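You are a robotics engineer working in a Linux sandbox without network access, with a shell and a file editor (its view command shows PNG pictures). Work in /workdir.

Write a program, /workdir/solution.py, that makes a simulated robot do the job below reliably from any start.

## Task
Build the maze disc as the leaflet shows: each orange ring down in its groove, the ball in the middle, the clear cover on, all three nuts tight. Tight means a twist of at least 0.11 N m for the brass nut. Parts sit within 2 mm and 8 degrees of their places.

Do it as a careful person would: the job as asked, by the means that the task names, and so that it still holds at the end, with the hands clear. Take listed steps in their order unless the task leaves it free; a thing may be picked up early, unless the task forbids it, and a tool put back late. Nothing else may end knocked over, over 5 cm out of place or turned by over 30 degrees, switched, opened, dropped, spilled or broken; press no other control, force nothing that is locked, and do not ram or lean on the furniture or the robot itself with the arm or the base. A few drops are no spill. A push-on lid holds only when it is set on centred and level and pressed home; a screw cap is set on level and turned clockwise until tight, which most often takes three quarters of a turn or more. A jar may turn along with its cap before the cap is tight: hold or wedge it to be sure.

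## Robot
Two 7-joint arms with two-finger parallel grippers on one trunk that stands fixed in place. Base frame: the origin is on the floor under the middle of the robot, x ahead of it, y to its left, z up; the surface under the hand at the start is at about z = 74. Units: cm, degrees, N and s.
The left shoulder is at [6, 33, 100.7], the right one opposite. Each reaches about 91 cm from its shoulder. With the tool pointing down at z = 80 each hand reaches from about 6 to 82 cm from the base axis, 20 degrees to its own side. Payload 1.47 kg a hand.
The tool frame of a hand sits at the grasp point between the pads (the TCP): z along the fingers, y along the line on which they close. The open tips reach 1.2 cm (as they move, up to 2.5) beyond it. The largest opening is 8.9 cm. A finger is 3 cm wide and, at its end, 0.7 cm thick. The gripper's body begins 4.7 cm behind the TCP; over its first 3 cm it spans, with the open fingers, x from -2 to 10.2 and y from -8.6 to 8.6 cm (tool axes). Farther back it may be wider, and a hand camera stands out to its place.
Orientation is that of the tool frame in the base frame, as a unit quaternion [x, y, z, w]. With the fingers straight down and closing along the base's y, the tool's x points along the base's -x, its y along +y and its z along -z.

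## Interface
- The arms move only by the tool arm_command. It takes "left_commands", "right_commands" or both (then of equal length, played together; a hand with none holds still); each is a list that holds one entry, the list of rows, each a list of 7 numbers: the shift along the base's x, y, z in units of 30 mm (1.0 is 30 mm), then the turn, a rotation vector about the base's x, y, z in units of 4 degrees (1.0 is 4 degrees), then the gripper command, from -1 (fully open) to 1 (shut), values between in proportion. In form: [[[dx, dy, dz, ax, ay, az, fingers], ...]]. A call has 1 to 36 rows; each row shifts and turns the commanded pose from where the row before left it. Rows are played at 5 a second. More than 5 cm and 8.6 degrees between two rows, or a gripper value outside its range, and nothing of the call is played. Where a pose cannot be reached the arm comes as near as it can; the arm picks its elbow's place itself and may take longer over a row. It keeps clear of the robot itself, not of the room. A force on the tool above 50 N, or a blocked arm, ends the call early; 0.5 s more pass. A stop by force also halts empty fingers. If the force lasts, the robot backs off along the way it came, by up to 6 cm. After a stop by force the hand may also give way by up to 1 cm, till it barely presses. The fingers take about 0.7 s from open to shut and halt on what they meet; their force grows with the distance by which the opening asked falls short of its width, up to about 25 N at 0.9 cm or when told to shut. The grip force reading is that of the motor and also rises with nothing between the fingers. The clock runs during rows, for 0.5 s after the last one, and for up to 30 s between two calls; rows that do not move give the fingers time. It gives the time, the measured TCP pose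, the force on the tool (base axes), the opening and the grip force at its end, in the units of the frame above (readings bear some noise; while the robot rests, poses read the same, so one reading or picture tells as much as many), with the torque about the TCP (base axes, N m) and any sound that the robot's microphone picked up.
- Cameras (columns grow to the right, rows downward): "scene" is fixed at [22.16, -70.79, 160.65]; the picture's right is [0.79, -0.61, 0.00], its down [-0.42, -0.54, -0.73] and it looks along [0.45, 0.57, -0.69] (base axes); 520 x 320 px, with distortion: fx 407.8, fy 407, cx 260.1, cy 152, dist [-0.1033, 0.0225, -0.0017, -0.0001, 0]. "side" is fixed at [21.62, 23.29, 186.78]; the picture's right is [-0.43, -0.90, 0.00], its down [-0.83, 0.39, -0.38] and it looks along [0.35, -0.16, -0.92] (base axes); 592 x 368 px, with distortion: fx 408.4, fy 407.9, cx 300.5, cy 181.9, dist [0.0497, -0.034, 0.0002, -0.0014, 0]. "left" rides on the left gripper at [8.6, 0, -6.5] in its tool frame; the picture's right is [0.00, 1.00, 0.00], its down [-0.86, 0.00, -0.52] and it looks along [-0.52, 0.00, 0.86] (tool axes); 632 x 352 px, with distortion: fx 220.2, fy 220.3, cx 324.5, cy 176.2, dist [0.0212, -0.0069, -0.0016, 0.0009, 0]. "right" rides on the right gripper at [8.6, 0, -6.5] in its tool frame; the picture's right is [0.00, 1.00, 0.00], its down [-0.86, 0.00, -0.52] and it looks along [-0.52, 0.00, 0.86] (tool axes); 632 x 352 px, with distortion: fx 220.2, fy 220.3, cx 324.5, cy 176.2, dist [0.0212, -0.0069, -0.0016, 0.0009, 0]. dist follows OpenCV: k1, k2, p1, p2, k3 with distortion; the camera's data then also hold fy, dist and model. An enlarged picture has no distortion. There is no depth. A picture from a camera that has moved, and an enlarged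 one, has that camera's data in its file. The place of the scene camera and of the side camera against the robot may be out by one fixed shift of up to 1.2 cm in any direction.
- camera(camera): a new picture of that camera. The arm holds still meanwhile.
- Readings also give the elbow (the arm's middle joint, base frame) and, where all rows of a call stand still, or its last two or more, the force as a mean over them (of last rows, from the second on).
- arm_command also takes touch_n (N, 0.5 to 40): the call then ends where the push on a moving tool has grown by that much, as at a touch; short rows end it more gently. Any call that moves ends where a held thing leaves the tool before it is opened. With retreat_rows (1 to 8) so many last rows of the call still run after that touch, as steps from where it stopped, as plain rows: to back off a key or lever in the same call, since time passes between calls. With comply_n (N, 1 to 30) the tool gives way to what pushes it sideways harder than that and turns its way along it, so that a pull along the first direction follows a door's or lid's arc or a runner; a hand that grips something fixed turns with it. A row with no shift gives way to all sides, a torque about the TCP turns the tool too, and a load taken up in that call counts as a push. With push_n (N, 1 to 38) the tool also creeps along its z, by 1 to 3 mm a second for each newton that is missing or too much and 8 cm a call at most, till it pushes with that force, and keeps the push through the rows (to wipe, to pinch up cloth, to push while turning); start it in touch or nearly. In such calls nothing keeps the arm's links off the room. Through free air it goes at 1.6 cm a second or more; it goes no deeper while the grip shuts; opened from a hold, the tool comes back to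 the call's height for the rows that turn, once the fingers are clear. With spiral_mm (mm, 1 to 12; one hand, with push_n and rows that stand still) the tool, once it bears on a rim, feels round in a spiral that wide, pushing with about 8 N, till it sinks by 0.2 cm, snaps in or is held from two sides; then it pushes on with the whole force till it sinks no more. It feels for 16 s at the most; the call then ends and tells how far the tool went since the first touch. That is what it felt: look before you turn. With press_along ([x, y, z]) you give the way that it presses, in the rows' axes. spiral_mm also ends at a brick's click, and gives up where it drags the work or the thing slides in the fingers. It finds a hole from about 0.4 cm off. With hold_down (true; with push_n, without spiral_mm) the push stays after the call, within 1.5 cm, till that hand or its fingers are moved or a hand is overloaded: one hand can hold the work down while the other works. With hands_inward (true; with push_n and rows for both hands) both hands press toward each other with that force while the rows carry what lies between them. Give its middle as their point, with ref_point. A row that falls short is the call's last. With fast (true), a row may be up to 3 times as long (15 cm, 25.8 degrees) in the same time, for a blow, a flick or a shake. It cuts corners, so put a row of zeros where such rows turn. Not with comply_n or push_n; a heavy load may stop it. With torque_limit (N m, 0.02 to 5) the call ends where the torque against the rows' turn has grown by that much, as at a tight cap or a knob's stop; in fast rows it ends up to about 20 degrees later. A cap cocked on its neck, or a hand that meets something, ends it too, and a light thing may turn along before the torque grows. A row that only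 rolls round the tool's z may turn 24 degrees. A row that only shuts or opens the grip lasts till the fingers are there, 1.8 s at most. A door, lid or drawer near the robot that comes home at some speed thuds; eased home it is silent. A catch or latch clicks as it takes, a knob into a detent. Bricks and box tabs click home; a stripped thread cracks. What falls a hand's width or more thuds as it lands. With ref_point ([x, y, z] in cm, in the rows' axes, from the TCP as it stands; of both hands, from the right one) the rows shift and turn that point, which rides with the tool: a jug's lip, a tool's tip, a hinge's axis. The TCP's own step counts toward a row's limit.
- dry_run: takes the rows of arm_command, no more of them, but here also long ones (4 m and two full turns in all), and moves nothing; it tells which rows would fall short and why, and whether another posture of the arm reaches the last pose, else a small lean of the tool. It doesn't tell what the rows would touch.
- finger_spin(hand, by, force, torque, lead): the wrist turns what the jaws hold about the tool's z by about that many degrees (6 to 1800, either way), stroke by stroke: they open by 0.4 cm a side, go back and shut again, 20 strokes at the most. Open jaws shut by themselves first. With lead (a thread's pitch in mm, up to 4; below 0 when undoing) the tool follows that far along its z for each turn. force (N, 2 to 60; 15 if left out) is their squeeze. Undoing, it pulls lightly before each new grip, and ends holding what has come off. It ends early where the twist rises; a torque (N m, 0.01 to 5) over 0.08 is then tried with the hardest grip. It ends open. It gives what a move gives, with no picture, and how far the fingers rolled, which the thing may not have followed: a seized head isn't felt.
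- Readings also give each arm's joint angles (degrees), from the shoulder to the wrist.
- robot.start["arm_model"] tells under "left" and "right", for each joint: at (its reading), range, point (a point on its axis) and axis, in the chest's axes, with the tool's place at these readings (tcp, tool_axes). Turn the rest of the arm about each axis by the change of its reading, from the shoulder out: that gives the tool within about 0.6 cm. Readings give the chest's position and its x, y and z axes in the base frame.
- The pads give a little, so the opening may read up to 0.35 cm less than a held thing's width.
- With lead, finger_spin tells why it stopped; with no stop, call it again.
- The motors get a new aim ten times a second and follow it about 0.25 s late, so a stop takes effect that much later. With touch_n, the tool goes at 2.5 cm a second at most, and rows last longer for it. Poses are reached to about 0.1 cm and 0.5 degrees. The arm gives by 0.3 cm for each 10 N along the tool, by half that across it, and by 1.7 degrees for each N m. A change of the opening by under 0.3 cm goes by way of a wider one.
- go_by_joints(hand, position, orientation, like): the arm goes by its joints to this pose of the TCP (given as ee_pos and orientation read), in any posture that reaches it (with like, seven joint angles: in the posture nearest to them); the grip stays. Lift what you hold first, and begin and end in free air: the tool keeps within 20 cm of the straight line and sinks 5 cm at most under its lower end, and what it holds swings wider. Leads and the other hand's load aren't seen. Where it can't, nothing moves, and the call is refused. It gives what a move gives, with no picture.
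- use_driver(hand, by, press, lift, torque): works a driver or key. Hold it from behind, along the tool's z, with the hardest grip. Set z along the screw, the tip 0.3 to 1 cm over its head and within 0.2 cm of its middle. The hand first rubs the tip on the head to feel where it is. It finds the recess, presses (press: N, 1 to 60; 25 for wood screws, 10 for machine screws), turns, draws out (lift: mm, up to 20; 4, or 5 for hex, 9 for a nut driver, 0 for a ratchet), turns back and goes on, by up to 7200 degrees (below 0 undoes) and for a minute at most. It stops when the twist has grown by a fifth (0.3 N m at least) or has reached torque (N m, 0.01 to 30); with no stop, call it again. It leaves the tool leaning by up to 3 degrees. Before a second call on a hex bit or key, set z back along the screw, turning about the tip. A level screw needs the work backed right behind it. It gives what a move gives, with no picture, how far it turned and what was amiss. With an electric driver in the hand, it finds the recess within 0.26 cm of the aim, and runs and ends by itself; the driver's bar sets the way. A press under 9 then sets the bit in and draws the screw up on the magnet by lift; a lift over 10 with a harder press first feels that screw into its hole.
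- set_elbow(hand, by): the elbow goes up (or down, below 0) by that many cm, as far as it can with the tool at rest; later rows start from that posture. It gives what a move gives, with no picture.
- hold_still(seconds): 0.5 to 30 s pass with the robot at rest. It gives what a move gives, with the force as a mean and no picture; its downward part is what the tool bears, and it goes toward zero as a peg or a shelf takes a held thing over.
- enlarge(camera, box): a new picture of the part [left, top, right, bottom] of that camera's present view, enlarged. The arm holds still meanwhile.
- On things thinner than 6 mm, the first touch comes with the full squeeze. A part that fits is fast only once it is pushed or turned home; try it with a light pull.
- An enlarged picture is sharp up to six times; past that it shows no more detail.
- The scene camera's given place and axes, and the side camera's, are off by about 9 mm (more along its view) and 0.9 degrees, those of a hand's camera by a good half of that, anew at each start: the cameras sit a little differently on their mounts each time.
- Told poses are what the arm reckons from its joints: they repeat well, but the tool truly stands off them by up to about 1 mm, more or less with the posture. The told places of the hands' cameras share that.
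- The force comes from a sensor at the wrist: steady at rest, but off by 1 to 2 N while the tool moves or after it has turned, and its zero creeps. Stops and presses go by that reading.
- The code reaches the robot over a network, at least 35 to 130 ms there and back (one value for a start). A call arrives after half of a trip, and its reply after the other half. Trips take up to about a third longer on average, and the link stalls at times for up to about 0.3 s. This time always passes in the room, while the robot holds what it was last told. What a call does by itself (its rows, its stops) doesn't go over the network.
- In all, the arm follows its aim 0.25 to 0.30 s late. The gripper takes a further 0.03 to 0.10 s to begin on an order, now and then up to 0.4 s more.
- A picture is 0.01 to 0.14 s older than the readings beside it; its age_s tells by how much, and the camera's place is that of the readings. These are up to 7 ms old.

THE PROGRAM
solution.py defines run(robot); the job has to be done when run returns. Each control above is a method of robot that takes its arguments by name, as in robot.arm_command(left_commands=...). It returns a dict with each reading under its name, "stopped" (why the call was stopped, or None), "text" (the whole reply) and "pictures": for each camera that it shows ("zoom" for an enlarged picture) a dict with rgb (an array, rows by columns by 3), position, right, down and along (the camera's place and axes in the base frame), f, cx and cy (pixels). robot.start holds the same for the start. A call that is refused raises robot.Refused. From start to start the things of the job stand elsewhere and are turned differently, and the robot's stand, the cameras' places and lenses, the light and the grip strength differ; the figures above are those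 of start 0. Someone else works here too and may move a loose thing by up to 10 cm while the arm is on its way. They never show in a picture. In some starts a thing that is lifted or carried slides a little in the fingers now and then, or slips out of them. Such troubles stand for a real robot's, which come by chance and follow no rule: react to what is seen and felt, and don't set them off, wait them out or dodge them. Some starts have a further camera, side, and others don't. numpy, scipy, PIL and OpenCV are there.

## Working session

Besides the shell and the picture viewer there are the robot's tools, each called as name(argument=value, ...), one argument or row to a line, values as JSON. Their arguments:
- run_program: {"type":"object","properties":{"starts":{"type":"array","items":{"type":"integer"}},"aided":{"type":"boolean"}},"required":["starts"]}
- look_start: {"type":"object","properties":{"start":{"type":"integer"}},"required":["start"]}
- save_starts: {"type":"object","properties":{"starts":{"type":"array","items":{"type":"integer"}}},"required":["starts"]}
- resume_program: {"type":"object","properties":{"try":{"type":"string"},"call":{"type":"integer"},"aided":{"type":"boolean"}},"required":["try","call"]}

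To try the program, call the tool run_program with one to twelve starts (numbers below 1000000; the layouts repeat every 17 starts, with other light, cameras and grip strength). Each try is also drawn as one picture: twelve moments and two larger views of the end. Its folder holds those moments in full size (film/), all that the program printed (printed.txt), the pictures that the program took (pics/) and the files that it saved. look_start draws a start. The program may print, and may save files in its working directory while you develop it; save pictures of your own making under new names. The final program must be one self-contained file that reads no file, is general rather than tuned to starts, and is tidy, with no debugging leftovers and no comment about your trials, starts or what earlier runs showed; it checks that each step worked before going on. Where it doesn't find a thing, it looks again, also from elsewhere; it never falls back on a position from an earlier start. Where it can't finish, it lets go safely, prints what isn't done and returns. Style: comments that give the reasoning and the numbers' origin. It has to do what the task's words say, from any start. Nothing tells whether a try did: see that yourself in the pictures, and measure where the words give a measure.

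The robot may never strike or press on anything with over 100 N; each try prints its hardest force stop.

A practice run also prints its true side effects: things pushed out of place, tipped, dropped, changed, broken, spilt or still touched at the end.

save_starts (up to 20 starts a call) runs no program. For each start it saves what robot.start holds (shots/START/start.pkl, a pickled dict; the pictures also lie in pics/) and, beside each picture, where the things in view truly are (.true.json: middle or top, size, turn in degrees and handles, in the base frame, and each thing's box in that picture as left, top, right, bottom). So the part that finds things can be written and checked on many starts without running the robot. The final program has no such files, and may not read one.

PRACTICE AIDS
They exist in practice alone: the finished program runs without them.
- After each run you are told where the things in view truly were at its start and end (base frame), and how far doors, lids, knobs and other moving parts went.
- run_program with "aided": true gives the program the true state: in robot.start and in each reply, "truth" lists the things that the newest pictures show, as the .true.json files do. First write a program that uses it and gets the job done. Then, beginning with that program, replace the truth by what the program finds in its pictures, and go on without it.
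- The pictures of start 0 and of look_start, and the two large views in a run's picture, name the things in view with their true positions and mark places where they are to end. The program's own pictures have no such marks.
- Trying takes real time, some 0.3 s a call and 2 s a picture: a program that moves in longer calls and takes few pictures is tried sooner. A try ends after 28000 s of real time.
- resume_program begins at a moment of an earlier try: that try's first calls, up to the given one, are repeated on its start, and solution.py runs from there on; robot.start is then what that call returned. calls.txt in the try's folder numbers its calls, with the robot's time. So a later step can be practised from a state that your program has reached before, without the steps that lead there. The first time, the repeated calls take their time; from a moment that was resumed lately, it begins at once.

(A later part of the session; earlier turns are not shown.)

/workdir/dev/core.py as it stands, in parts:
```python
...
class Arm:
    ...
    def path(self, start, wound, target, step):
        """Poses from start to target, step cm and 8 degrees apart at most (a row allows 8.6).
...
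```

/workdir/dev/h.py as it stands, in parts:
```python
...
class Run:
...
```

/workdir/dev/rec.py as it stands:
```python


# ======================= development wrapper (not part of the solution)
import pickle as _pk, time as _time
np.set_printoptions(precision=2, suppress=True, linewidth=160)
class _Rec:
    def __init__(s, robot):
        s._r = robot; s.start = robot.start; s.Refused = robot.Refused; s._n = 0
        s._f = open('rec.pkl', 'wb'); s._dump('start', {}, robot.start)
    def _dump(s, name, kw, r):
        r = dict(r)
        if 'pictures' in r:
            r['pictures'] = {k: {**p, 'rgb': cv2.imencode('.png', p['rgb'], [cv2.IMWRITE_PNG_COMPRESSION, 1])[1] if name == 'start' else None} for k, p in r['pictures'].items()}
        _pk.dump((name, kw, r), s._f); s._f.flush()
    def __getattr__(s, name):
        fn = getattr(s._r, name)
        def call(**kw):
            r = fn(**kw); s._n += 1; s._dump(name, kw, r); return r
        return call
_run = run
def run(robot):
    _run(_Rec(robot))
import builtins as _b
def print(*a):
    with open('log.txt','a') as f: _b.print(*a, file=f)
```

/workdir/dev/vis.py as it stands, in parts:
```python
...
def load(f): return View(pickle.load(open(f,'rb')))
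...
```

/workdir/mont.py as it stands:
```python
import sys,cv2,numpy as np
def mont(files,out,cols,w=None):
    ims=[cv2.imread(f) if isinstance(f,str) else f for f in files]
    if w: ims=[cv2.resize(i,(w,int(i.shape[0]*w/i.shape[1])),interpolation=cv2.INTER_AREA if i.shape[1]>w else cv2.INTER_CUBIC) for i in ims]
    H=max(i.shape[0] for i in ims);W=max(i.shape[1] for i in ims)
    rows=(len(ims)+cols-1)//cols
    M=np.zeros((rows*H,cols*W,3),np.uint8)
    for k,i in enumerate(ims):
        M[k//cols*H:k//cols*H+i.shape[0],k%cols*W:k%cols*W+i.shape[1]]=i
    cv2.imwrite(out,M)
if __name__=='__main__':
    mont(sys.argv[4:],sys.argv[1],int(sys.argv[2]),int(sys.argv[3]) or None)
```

```bash
cd /workdir/dev && cat >> h.py <<'E'
def surveys():
    for d in sorted(glob.glob('/workdir/runs/01[12]_start*')):
        r=Run(os.path.basename(d)); r.notes=pickle.load(open(d+'/notes.pkl','rb')); yield r
E
python3 - <<'E'
from h import *
for r in surveys():
    L={(tuple(t['centre']),t['yaw'],tuple(t['size'])) for n,k,x in r.R for t in x.get('truth',[]) if t['name']=='leaflet'}
    log=open(f'/workdir/runs/{r.d}/log.txt').read()
    print(r.start,r.dish.p,round(r.dish.yaw,2),re.findall(r'dish \[.*\] (\S{4})',log),r.mount['left'],r.mount['right'],[(np.array(c)[:2]-r.dish.p[:2],y,s) for c,y,s in L], 'ERR' in log)
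E
```

```text
18 [60.52  1.95 75.52] 0.04 ['0.99'] [-0.18 -0.22  0.39 -0.12 -0.07  0.26] [ 0.44 -0.27  0.01 -0.01  0.09 -0.12] [(array([29.08,  2.85]), -92.0, (42.0, 19.3, 26.5))] False
19 [60.44 17.   75.47] -0.3 ['0.99'] [-0.08 -0.66 -0.09  0.4  -0.02  0.33] [ 0.1  -0.49 -1.66 -0.05  0.18 -0.19] [(array([27.46, -1.3 ]), -92.0, (42.0, 19.3, 26.5))] False
20 [60.51  2.01 75.49] -0.04 ['0.96'] [ 0.44 -0.01 -1.23 -0.42  0.34  0.04] [-0.13  0.26  0.21 -0.45  0.27  0.91] [(array([29.19, -2.71]), -90.0, (42.0, 19.3, 26.5))] False
21 [60.49  1.98 75.5 ] -0.67 ['0.48', '0.99'] [ 0.34 -0.16 -0.22 -0.23  0.23  0.48] [ 0.21 -0.1  -0.43  0.01 -0.14  0.52] [(array([29.31,  1.82]), -89.0, (42.0, 19.3, 26.5))] False
22 [60.46 12.08 75.45] -0.19 ['0.32', '0.94'] [-0.29 -0.43 -0.17 -0.12 -0.01  0.1 ] [-0.32  0.55  0.73  0.09 -0.08  0.11] [(array([28.84, -0.28]), -91.0, (42.0, 19.3, 26.5))] False
23 [60.52 12.09 75.5 ] -0.02 ['0.99'] [ 0.54  0.24  0.7  -0.37  0.14  0.04] [-0.53  0.11  0.01 -0.31  0.01 -0.3 ] [(array([29.08, -1.59]), -91.0, (42.0, 19.3, 26.5))] False
24 [60.5  12.07 75.45] 0.19 ['0.96'] [-0.67 -0.09 -0.15 -0.07  0.38  0.08] [-0.07  0.06 -0.37  0.24 -0.17 -0.17] [(array([28.6 , -0.07]), -90.0, (42.0, 19.3, 26.5))] False
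25 [65.45 17.05 75.46] 0.03 ['0.99'] [ 0.    0.27 -0.76  0.29  0.33 -0.6 ] [-0.12  0.15 -0.23 -0.16  0.07  0.21] [(array([26.85, -0.45]), -88.0, (42.0, 19.3, 26.5))] False
26 [60.49 12.03 75.46] -0.42 ['0.99'] [ 0.03 -0.03 -0.49  0.05 -0.1  -0.04] [-0.3  -0.04 -0.81 -0.1   0.25  0.58] [(array([29.01, -2.33]), -91.0, (42.0, 19.3, 26.5))] False
27 [60.43  1.99 75.47] -0.67 ['0.99'] [ 0.12 -0.17  0.13 -0.46 -0.02 -0.13] [-0.13  0.43  0.16 -0.23 -0.84  0.75] [(array([29.27,  3.91]), -89.0, (42.0, 19.3, 26.5))] False
28 [60.55  2.11 75.46] -0.12 ['0.99'] [ 0.28  0.25  0.87 -0.05 -0.12 -0.19] [ 0.37  0.07  0.24  0.12  0.2  -0.1 ] [(array([28.35, -0.31]), -91.0, (42.0, 19.3, 26.5))] False
29 [60.54 11.96 75.4 ] 0.16 ['0.99'] [ 0.3  -0.46 -1.01 -0.32  0.12 -0.06] [ 0.33 -0.16  1.15  0.73  0.27  0.21] [(array([28.16,  1.24]), -90.0, (42.0, 19.3, 26.5))] False
30 [60.41 21.92 75.46] -0.32 ['0.76'] [-0.18  0.17 -1.4  -0.2  -0.08 -0.11] [ 0.05 -0.27  0.56  0.03  0.39  0.05] [(array([29.59,  0.98]), -90.0, (42.0, 19.3, 26.5))] False
31 [60.39 21.89 75.46] 0.04 ['0.99'] [-0.28 -0.29  0.28 -0.02 -0.1  -0.6 ] [-0.17 -0.55  0.32 -0.22  0.13  0.36] [(array([29.21, -2.49]), -91.0, (42.0, 19.3, 26.5))] False
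32 [60.46 12.09 75.46] -0.21 ['0.99'] [-0.49  0.3   0.51  0.19 -0.14  0.18] [ 0.4  -0.06 -0.08 -0.58 -0.18 -0.08] [(array([29.74, -7.99]), -89.0, (42.0, 19.3, 26.5))] False
33 [60.48 12.06 75.41] 0.34 ['0.99'] [-0.32 -0.04  0.16 -0.01  0.04 -0.15] [ 0.1  -0.22 -0.91  0.14  0.21 -0.19] [(array([29.32, -4.76]), -92.0, (42.0, 19.3, 26.5))] False
34 [60.57  2.   75.48] 0.13 ['0.99'] [-0.07  0.16  1.55 -0.14 -0.34 -0.12] [-0.09  0.05  0.22 -0.34 -0.17 -0.26] [(array([28.53,  0.  ]), -90.0, (42.0, 19.3, 26.5))] False
35 [60.49  1.97 75.47] -0.35 ['0.98'] [-0.05  0.68  0.38  0.    0.27 -0.14] [ 0.01  0.75  0.59  0.   -0.42 -0.01] [(array([29.11,  2.83]), -92.0, (42.0, 19.3, 26.5))] False
37 [60.48  2.01 75.49] -0.43 ['0.99'] [ 0.    0.15  0.68 -0.39 -0.75  0.6 ] [ 0.31 -0.5   0.41 -0.26  0.09  0.26] [(array([29.22, -2.71]), -90.0, (42.0, 19.3, 26.5))] False
38 [60.45  2.01 75.45] 0.3 ['0.99'] [ 0.01 -0.06  0.16 -0.83  0.06  0.27] [-0.26 -0.24 -0.79  0.61 -0.04  0.11] [(array([29.35,  1.79]), -89.0, (42.0, 19.3, 26.5))] False
43 [60.55 12.   75.49] -0.16 ['0.98'] [ 0.23 -0.06 -0.67  0.36 -0.15 -0.31] [-0.05 -0.01 -0.3   0.35  0.01  0.14] [(array([28.95, -2.3 ]), -91.0, (42.0, 19.3, 26.5))] False
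46 [60.55 12.   75.49] -0.45 ['0.99'] [ 0.2  -0.27 -0.    0.35  0.68 -0.1 ] [ 0.3  -0.23 -0.64 -0.07 -0.21  0.74] [(array([28.15,  1.2 ]), -90.0, (42.0, 19.3, 26.5))] False
```

```bash
cd /workdir && ls runs/010_start0/film | head -20 && python3 - <<'E'
import cv2,glob
from mont import mont
F=sorted(glob.glob('runs/010_start0/film/*.png'))
ims=[cv2.imread(f) for f in F]
print([i.shape for i in ims][:3])
mont([ims[8][120:290,200:440],ims[9][150:320,240:480],ims[6][40:210,120:360],ims[10][30:200,120:360]],'/tmp/m.png',2,720)
E
```

```text
00_0s.png
01_25s.png
02_68s.png
03_93s.png
04_124s.png
05_161s.png
06_218s.png
07_290s.png
08_368s.png
09_465s.png
10_614s.png
11_757s.png
[(400, 640, 3), (400, 640, 3), (400, 640, 3)]
```

View /tmp/m.png

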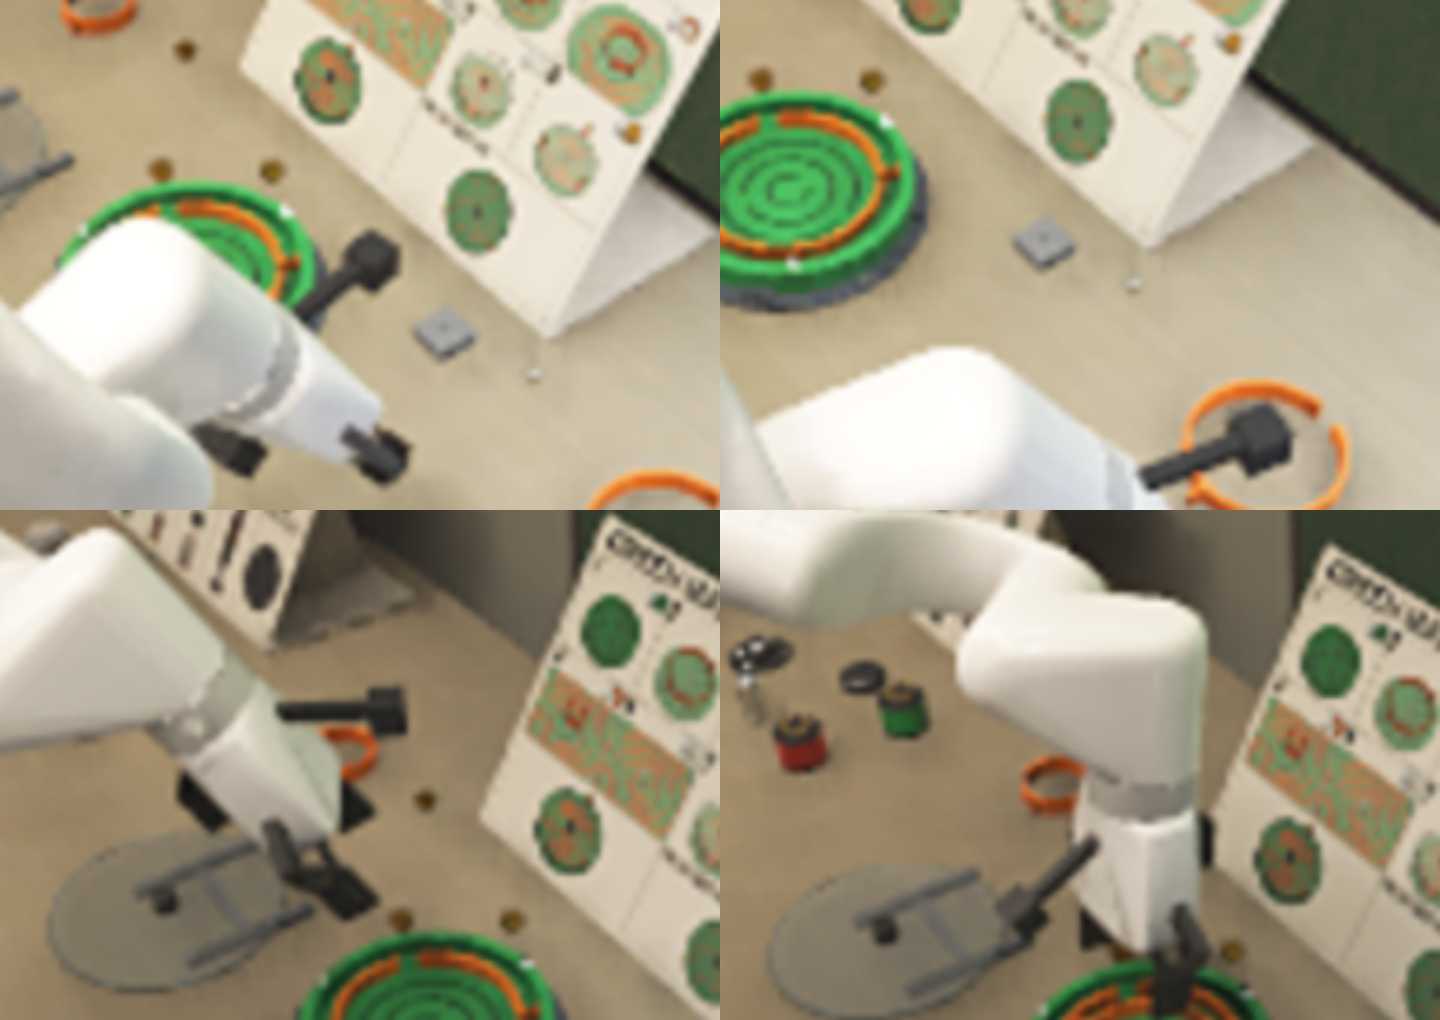

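```bash
cd /workdir && ls && cat mk.sh && wc -l src/* dev/* && cat src/10_head.py src/20_view.py
```

```text
__pycache__
dev
mk.sh
mont.py
pics
runs
shots
solution.py
src
start0
tr.py
#!/bin/bash
# mk.sh        -> solution.py with debugging lines and recorder;  mk.sh final -> without
cat src/[1-8]*.py > dev/core.py
if [ "$1" = final ]; then grep -v '#D$' dev/core.py > solution.py
else cat dev/core.py $1 dev/rec.py > solution.py; fi
python3 -m pyflakes solution.py 2>/dev/null; python3 -m py_compile solution.py
   161 src/10_head.py
   315 src/20_view.py
   254 src/30_shapes.py
   172 src/35_parts.py
   165 src/40_arm.py
    61 src/50_dish.py
    84 src/60_bench.py
   257 src/70_hands.py
   246 src/80_job.py
    43 dev/base.py
  1715 dev/core.py
    22 dev/e1.py
    40 dev/e2.py
    30 dev/e3.py
    61 dev/e4.py
    84 dev/e5.py
    20 dev/e6.py
    22 dev/e7.py
    22 dev/h.py
     7 dev/m1.py
    62 dev/m2.py
    28 dev/m3.py
    38 dev/m4.py
    25 dev/rec.py
    48 dev/rp.py
    11 dev/t1.py
    16 dev/t2.py
    21 dev/t3.py
    31 dev/t4.py
    39 dev/vis.py
     2 dev/x003.npy
  4102 total
"""Build the green maze disc: four rings, the ball, the cover and three nuts.

Units are cm, degrees and N, in the robot's base frame unless a name says otherwise.

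The arm whose shoulder is nearer the dish builds. Either arm first moves a part that the
builder cannot take from straight above to a free place where it can. The rings have only
0.3 mm of play, so the hand cameras are calibrated on the dish, and each part is measured
in the fingers, in one picture with the dish, just before it goes in.
"""
import contextlib
import copy
import functools
import itertools
from dataclasses import dataclass

import cv2
import numpy as np
from scipy import ndimage
from scipy.optimize import least_squares
from scipy.spatial.transform import Rotation

# ---------------------------------------------------------------------------- the kit
# Sizes were measured in enlarged pictures of the parts. The dish's frame has its origin in
# the middle of its floor and its x toward the stud that the innermost bridge faces.
FLOOR_HEIGHT = 1.5        # of the dish's floor over the table
RIM_HEIGHT = 1.5          # of the rim over that floor
RIM_RADII = (9.0, 10.0)
FIXTURE_RADIUS = 11.4     # the grey plate that the dish is clamped to
GROOVE_DEPTH = 0.3
GROOVE_WIDTH = 0.465
STUD_RADIUS = 9.5         # of the circle that the three studs stand on
STUD_ANGLES = (0.0, 120.0, 240.0)
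STUD_TOP = 2.8            # over the floor
STUD_TIP = 0.15           # the radius of its flat end, inside the chamfer
STUD_PITCH_MM = 0.8       # the studs are 5 mm thick: M5
RING_HEIGHT = 1.8
RING_WALL = 0.4
FIN_LENGTH, FIN_WIDTH = 1.3, 0.3
BALL_RADIUS = 0.6
POCKET_DEPTH = 0.2        # of the flat place for the ball, under the floor
COVER_RADII, COVER_THICKNESS = (9.85, 10.14), 0.4       # the radii of its opaque edge
HOLE_RADIUS = 0.325
KNOB_RADIUS, KNOB_TOP = 1.1, 1.9
NUT_RADIUS, NUT_HEIGHT = 1.0, 1.5
NUT_FACE, NUT_BORE = 0.92, 0.29                         # radii on its flat top

# The leaflet's stand leans back behind the dish: its foot, half its width, its run per
# unit of height and its height.
LEAFLET_FOOT, LEAFLET_HALF_WIDTH, LEAFLET_RUN, LEAFLET_HEIGHT = 19.5, 21.5, 0.66, 27.0

# -------------------------------------------------------------------------- the robot
TABLE_GUESS = 74.0        # from the robot's description; felt before it is relied on
DOWN = np.diag([-1.0, 1.0, -1.0])              # the tool pointing down at yaw 0
CAMERA_AT = np.array([8.6, 0.0, -6.5])         # the hand camera, in the tool frame
CAMERA_AXES = np.array([[0.0, -0.8562, -0.5166], [1.0, 0.0, 0.0], [0.0, -0.5166, 0.8562]])
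CAMERA_SLANT = 31.1       # degrees between its view and the fingers
ARM_STRETCH = 64.9        # shoulder to wrist with a straight elbow, from arm_model
WRIST_BACK, WRIST_ASIDE = 24.7, 7.6            # the wrist's middle from the TCP, likewise
FULL_OPENING = 8.9
UP = np.array([0.0, 0.0, 1.0])


class Trouble(Exception):
    """An attempt at a step has failed; another may work."""


class Hopeless(Exception):
    """A step cannot be done."""


# ----------------------------------------------------------------------------- geometry
def turn(vector):
    """The rotation matrix of a rotation vector in degrees."""
    return Rotation.from_rotvec(vector, degrees=True).as_matrix()


def turn_vector(matrix):
    return Rotation.from_matrix(matrix).as_rotvec(degrees=True)


def wrap(angle, period=360.0):
    return (angle + period / 2) % period - period / 2


def radial(angle):
    """Level unit vectors at these bearings."""
    a = np.radians(angle)
    return np.stack([np.cos(a), np.sin(a), np.zeros_like(a)], axis=-1)


def bearing(vector):
    return np.degrees(np.arctan2(vector[..., 1], vector[..., 0]))


def apart(a, b):
    """The level distance between points."""
    return np.linalg.norm(np.asarray(a)[..., :2] - np.asarray(b)[..., :2], axis=-1)


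def swing(a, b):
    """The rotation vector of the shortest turn from direction a to direction b."""
    axis = np.cross(a, b)
    sine = np.linalg.norm(axis)
    return axis / max(sine, 1e-9) * np.degrees(np.arctan2(sine, np.dot(a, b)))


def upright(axes):
    """A tool's axes, swung so that it points straight down."""
    return turn(swing(axes[:, 2], -UP)) @ axes


@dataclass
class Pose:
    p: np.ndarray
    R: np.ndarray

    @staticmethod
    def level(p, yaw=0.0):
        return Pose(np.array(p, float), turn(yaw * UP))

    @staticmethod
    def tool(p, yaw, lean=0.0):
        """A tool that points down, then leans about its closing line (away from its camera)."""
        return Pose(np.array(p, float), turn(yaw * UP) @ turn([0.0, -lean, 0.0]) @ DOWN)

    def __matmul__(self, other):
        return Pose(self.p + self.R @ other.p, self.R @ other.R)

    def __call__(self, points):
        return np.asarray(points, float) @ self.R.T + self.p

    def inverse(self):
        return Pose(-self.R.T @ self.p, self.R.T)

    def shifted(self, by):
        return Pose(self.p + by, self.R)

    def nudged(self, six):
        """Shifted by six[:3] and turned about its own origin by six[3:], in base axes."""
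        return Pose(self.p + six[:3], turn(six[3:]) @ self.R)

    def error_to(self, other):
        """The six numbers that nudge this pose into the other."""
        return np.r_[other.p - self.p, turn_vector(other.R @ self.R.T)]

    def backed(self, distance):
        """A tool, drawn back along its fingers."""
        return self.shifted(-distance * self.R[:, 2])

    def at_height(self, z):
        return self.shifted((z - self.p[2]) * UP)

    @property
    def yaw(self):
        return bearing(turn(swing(self.R[:, 2], UP)) @ self.R[:, 0])

    @property
    def tilt(self):
        return np.linalg.norm(swing(self.R[:, 2], UP))


def fingertip(opening):
    """How far the tips reach beyond the TCP: they swing on 5.5 cm links, 1.24 when fully open."""
    return np.sqrt(5.5 ** 2 - (opening / 2 - 0.9) ** 2) - 2.96


def finger_blocks(opening):
    """The fingers as boxes in the tool frame: thin ends, thicker backs, and their links."""
    tip, blocks = fingertip(opening), []
    for half_width, thickness, front, back in ((1.6, 0.75, 0.0, 1.6), (1.6, 1.3, 1.3, 6.0),
                                               (1.8, 3.6, 3.8, 8.0)):
        for side in (-1, 1):
            blocks.append([[x, side * (opening / 2 + y), tip - z] for x in (-half_width, half_width)
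                           for y in (-0.05, thickness) for z in (front, back)])
    return np.array(blocks)


# ----------------------------------------------------------------------------- pictures
def remembered(method):
    """Keep what a method of a view computes from its pixels."""
    def wrapper(view, *arguments):
        key = (method.__name__, *arguments)
        if key not in view.derived:
            view.derived[key] = method(view, *arguments)
        return view.derived[key]
    return wrapper


WOOD = np.array([185.0, 165.0, 132.0])      # red, green and blue of the table, cast aside


class View:
    """A picture with its camera's geometry.

    mount is how the camera truly sits against its told place: a shift and a rotation
    vector in its own axes. opening is that of the fingers in front of a hand camera.
    """

    def __init__(self, picture, mount=np.zeros(6), opening=None):
        self.rgb = picture["rgb"].astype(np.float32)
        self.height, self.width = self.rgb.shape[:2]
        u, _, vt = np.linalg.svd(np.array([picture[k] for k in ("right", "down", "along")]).T)
        self.told = Pose(np.array(picture["position"], float), u @ vt)
        self.focal = np.array([picture["f"], picture.get("fy", picture["f"])])
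        # The given centre counts from the picture's corner, array indices from a pixel's middle.
        self.centre = np.array([picture["cx"], picture["cy"]]) - 0.5
        self.dist = np.array(picture.get("dist", np.zeros(5)), float)
        self.opening, self.derived = opening, {}
        self.set_mount(mount)

    def set_mount(self, mount):
        self.pose = self.told @ Pose(mount[:3], turn(mount[3:]))
        self.hidden = None

    @property
    def tool(self):
        """The hand's pose, which the camera's data give more finely than the readings do."""
        return self.told @ Pose(CAMERA_AT, CAMERA_AXES).inverse()

    def hidden_mask(self):
        if self.hidden is None:
            self.hidden = np.zeros((self.height, self.width), np.uint8)
            for block in finger_blocks(self.opening) if self.opening is not None else ():
                corners = np.round(self.project(self.tool(block))).astype(np.int32)
                cv2.fillConvexPoly(self.hidden, cv2.convexHull(corners), 1)
            self.hidden = cv2.dilate(self.hidden, np.ones((7, 7)))
        return self.hidden

    def hides(self, points):
        return self.sample(self.hidden_mask(), points, 0.0) > 0

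    def without(self, rings):
        """This view, with these (ring, pose) pairs and 1.5 mm around them hidden like the fingers."""
        view = copy.copy(self)
        view.hidden = self.hidden_mask()
        for ring, pose in rings:
            width = int(0.3 * self.scale(pose.p) + 3) | 1
            view.hidden = view.hidden | cv2.dilate(ring.silhouette(self, pose), np.ones((width, width)))
        return view

    def project(self, points):
        """The pixels of points; those behind or far beside the lens land outside the picture."""
        q = (np.asarray(points, float) - self.pose.p) @ self.pose.R
        depth = np.maximum(q[..., 2], 1e-3)
        x, y = np.clip(q[..., 0] / depth, -2, 2), np.clip(q[..., 1] / depth, -2, 2)
        k1, k2, p1, p2, k3 = self.dist
        r = x * x + y * y
        gain = 1 + r * (k1 + r * (k2 + r * k3))
        bent = np.stack([x * gain + 2 * p1 * x * y + p2 * (r + 2 * x * x),
                         y * gain + p1 * (r + 2 * y * y) + 2 * p2 * x * y], axis=-1)
        return bent * self.focal + self.centre

    def rays(self, pixels):
        """Unit directions through these pixels."""
        lens = np.array([[self.focal[0], 0, self.centre[0]], [0, self.focal[1], self.centre[1]],
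                         [0, 0, 1]])
        flat = cv2.undistortPoints(np.array(pixels, float).reshape(-1, 1, 2), lens, self.dist)
        rays = np.c_[flat.reshape(-1, 2), np.ones(len(flat))] @ self.pose.R.T
        return rays / np.linalg.norm(rays, axis=1, keepdims=True)

    def on_plane(self, pixels, z):
        rays = self.rays(pixels)
        return self.pose.p + rays * ((z - self.pose.p[2]) / rays[:, 2:])

    def scale(self, point):
        """Pixels per cm at that point."""
        return self.focal[0] / max((point - self.pose.p) @ self.pose.R[:, 2], 1.0)

    def shows(self, points, border=0):
        uv = self.project(points)
        return ((uv >= border) & (uv <= [self.width - 1 - border, self.height - 1 - border])).all(-1)

    def sample(self, image, points, outside=np.nan):
        """What image (of this view's size) holds where these points appear."""
        return pick(image, self.project(points), outside)

    @remembered
    def redness(self):
        """High on the orange rings; about a quarter of that on the table, below 0 on the dish."""
        return self.rgb[..., 0] - self.rgb[..., 1]

    @remembered
    def tint(self, first, second):
        """How much one colour channel outweighs another, against the same on the table.

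        Ratios are alike in light and shade, and the table takes out the camera's colour cast.
        Where a picture has too little of it, wood's usual colour stands in.
        """
        def ratio(colours):
            a, b = colours[..., first], colours[..., second]
            return (a - b) / (a + b + 20)

        red, green, blue = np.moveaxis(cv2.blur(self.rgb, (3, 3)), -1, 0)
        wood = (green > 70) & (green < 1.08 * red) & (green > 0.7 * red) & (blue > 0.42 * red) & (blue < 0.95 * green)
        return ratio(self.rgb) - np.median(ratio(self.rgb[wood] if wood.mean() > 0.15 else WOOD))

    @remembered
    def orange(self):
        """0 to 1. An overexposed top face is tinted only 0.08 more than the table, a side 0.3."""
        return np.clip((self.tint(0, 1) - 0.03) / 0.07, 0, 1)

    @remembered
    def greenness(self):
        return self.rgb[..., 1] - (self.rgb[..., 0] + self.rgb[..., 2]) / 2

    @remembered
    def dish_light(self):
        """High on the dish's lit faces, also where they glare; low in the grooves and beside it."""
        return self.rgb[..., 1] - 0.3 * (self.rgb[..., 0] + self.rgb[..., 2])

    @remembered
    def brightness(self):
        return self.rgb.mean(axis=2)

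    @remembered
    def roughness(self):
        """The relative change of colour from pixel to pixel, less that of the grain."""
        slope = np.sqrt(sum((ndimage.gaussian_filter(np.log(self.rgb + 20), (0.8, 0.8, 0), order=order) ** 2).sum(axis=2)
                            for order in ((1, 0, 0), (0, 1, 0))))
        return np.maximum(slope - 3 * np.percentile(slope, 25), 0)

    @remembered
    def bare(self):
        """1 where the table shows, lit or shaded: wood's own tints stay within 0.04."""
        like_wood = (abs(cv2.blur(self.tint(0, 1), (3, 3))) < 0.04) & (abs(cv2.blur(self.tint(1, 2), (3, 3))) < 0.06)
        return (like_wood & (self.roughness() < 0.03)).astype(np.float32)


def pick(image, pixels, outside=np.nan):
    """Interpolated values of an image at pixels (an array with at least two leading axes, or one)."""
    grid = np.asarray(pixels, np.float32)
    flat = grid.reshape(-1, grid.shape[-2], 2)
    values = cv2.remap(np.asarray(image, np.float32), flat, None, cv2.INTER_LINEAR,
                       borderMode=cv2.BORDER_CONSTANT, borderValue=(outside,) * 4)
    return values.reshape(grid.shape[:-1] + image.shape[2:])


def level_grid(centre, half, step, z):
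    """Points of a level grid around centre; the array's axes run along x and y."""
    half_x, half_y = np.broadcast_to(half, 2)
    xs = centre[0] + step * np.arange(-round(half_x / step), round(half_x / step) + 1)
    ys = centre[1] + step * np.arange(-round(half_y / step), round(half_y / step) + 1)
    return np.stack(np.broadcast_arrays(xs[:, None], ys[None, :], z), axis=-1)


def band(inner, outer, step, half=None):
    """A square kernel that averages over an annulus (a disc, with inner = 0)."""
    grid = level_grid((0, 0), half or outer + step, step, 0.0)
    radius = np.linalg.norm(grid, axis=-1)
    kernel = np.clip((outer - radius) / step + 0.5, 0, 1)
    if inner > 0:
        kernel *= np.clip((radius - inner) / step + 0.5, 0, 1)
    return kernel / kernel.sum()


def blur(image, kernel):
    return cv2.filter2D(np.asarray(image, np.float32), -1, kernel.astype(np.float32), borderType=cv2.BORDER_REPLICATE)


def peaks(score, least, spacing, most=6):
    """Indices of the highest local maxima, the best first."""
    top = (score >= least) & (score == ndimage.maximum_filter(score, int(spacing) | 1))
    found = []
    for index in sorted(map(tuple, np.argwhere(top)), key=lambda i: -score[i]):
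        if all(np.hypot(index[0] - i, index[1] - j) > spacing / 2 for i, j in found):
            found.append(index)
            if len(found) == most:
                break
    return found


@dataclass
class Edges:
    """Model points, each paired with the line in a picture on which its edge was found."""
    view: View
    points: np.ndarray
    pixels: np.ndarray
    normals: np.ndarray
    scale: float
    sought: int

    def misfit(self, pose):
        """How far each point lies from its edge, in cm at the part."""
        off = self.view.project(pose(self.points)) - self.pixels
        return (off * self.normals).sum(axis=1) / self.scale


def across(view, pose, points, tangents):
    """The pixels of model points, and unit normals of their edges in the picture."""
    uv = view.project(pose(points))
    along = view.project(pose(points + 0.01 * tangents)) - uv
    along /= np.maximum(np.linalg.norm(along, axis=1, keepdims=True), 1e-9)
    return uv, along[:, ::-1] * [1, -1]


def find_edges(view, image, pose, points, uv, normals, reach, least):
    """Look up to reach cm along each normal for the steepest rise of image, of least per pixel.

    In a colour image any change counts as a rise.
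    """
    scale = view.scale(pose.p)
    inside = view.shows(pose(points), border=3) & ~view.hides(pose(points))
    points, uv, normals = points[inside], uv[inside], normals[inside]
    if not len(points):
        return Edges(view, points, uv, normals, scale, 0)
    span = np.ceil(max(reach * scale, 1.5)) + 2
    steps = np.arange(-span, span + 0.1, 0.5)
    profile = pick(image, uv[:, None] + normals[:, None] * steps[:, None])
    slope = np.nan_to_num(2 * ndimage.gaussian_filter1d(profile, 1.6, axis=1, order=1, mode="nearest"))
    if slope.ndim == 3:
        slope = np.linalg.norm(slope, axis=2)
    best = slope[:, 3:-3].argmax(axis=1) + 3
    before, at, after = (slope[np.arange(len(best)), best + k] for k in (-1, 0, 1))
    good = (at > least) & (at >= before) & (at >= after)
    offset = steps[best] + 0.25 * (before - after) / np.minimum(before - 2 * at + after, -1e-6)
    found = uv + normals * offset[:, None]
    return Edges(view, points[good], found[good], normals[good], scale, len(points))


def circle_score(view, grid, step, radius):
    """For each point of a flat grid, the share of a circle around it that lies on an edge.

    Only an edge's direction counts, and hardly its contrast, so that the faint outline of a
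    mirroring ball weighs as much as the bright spots on it. Grain and clutter cancel out.
    """
    middle = grid[len(grid) // 2, grid.shape[1] // 2]
    pixels_a_step = step * view.scale(middle)
    patch = view.sample(cv2.GaussianBlur(view.rgb, (0, 0), max(pixels_a_step / 2, 0.3)), grid)
    width = max(0.8 / pixels_a_step, 0.8)
    dx, dy = (np.nan_to_num(ndimage.gaussian_filter(patch, (width, width, 0), order=order))
              for order in ((1, 0, 0), (0, 1, 0)))
    power = (dx ** 2 + dy ** 2).sum(axis=2)
    weight = ~view.hides(grid) / (power + 4 * np.percentile(power, 30) + 0.3)
    circle = band(radius - step, radius + step, step)
    twice = 2 * np.radians(bearing(level_grid((0, 0), len(circle) // 2, 1, 0.0)))
    return (blur(weight * (dx ** 2 - dy ** 2).sum(axis=2), circle * np.cos(twice))
            + blur(weight * (2 * dx * dy).sum(axis=2), circle * np.sin(twice)))


def best_of(score, grid, allowed=True):
    """The grid's point with the highest score, and that score."""
    index = np.unravel_index(np.where(allowed, score, -np.inf).argmax(), score.shape)
    return grid[index], score[index]


def fit_pose(edges_of, views, start, sigma, reaches):
    """Fit a shape's edges in these views, searching less far each round.

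    sigma says how far the pose may stray from start: shifts along and turns about x, y, z.
    Returns the pose and the share of the edge points that lie on an edge in the pictures.
    """
    six, share = np.zeros(6), 0.0
    for reach in reaches:
        sets = [edges_of(view, start.nudged(six), reach) for view in views]
        if sum(len(edges.points) for edges in sets) < 8:
            return start, 0.0
        noise = max(reach / 6, 0.015)

        def residuals(x):
            pose = start.nudged(x)
            misfit = np.concatenate([edges.misfit(pose) for edges in sets]) / noise
            # Cauchy's loss on the edges alone, so that wrong matches cannot pull.
            return np.r_[np.sign(misfit) * np.sqrt(np.log1p(misfit ** 2)), x / sigma]

        six = least_squares(residuals, six, x_scale=np.minimum(sigma, 1.0), max_nfev=12).x
        pose = start.nudged(six)
        hits = sum((abs(e.misfit(pose)) < max(0.05, 0.8 / e.scale)).sum() for e in sets)
        share = hits / sum(edges.sought for edges in sets)
    return start.nudged(six), share


ON_TABLE = np.array([3.0, 3.0, 0.01, 0.02, 0.02, 30.0])     # sigma of a part that lies flat
FREE = np.array([1.0, 1.0, 0.5, 4.0, 4.0, 15.0])            # sigma of a part in any attitude
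NO_YAW = np.array([1.0, 1.0, 1.0, 1.0, 1.0, 0.001])         # a factor on these, for round parts
```

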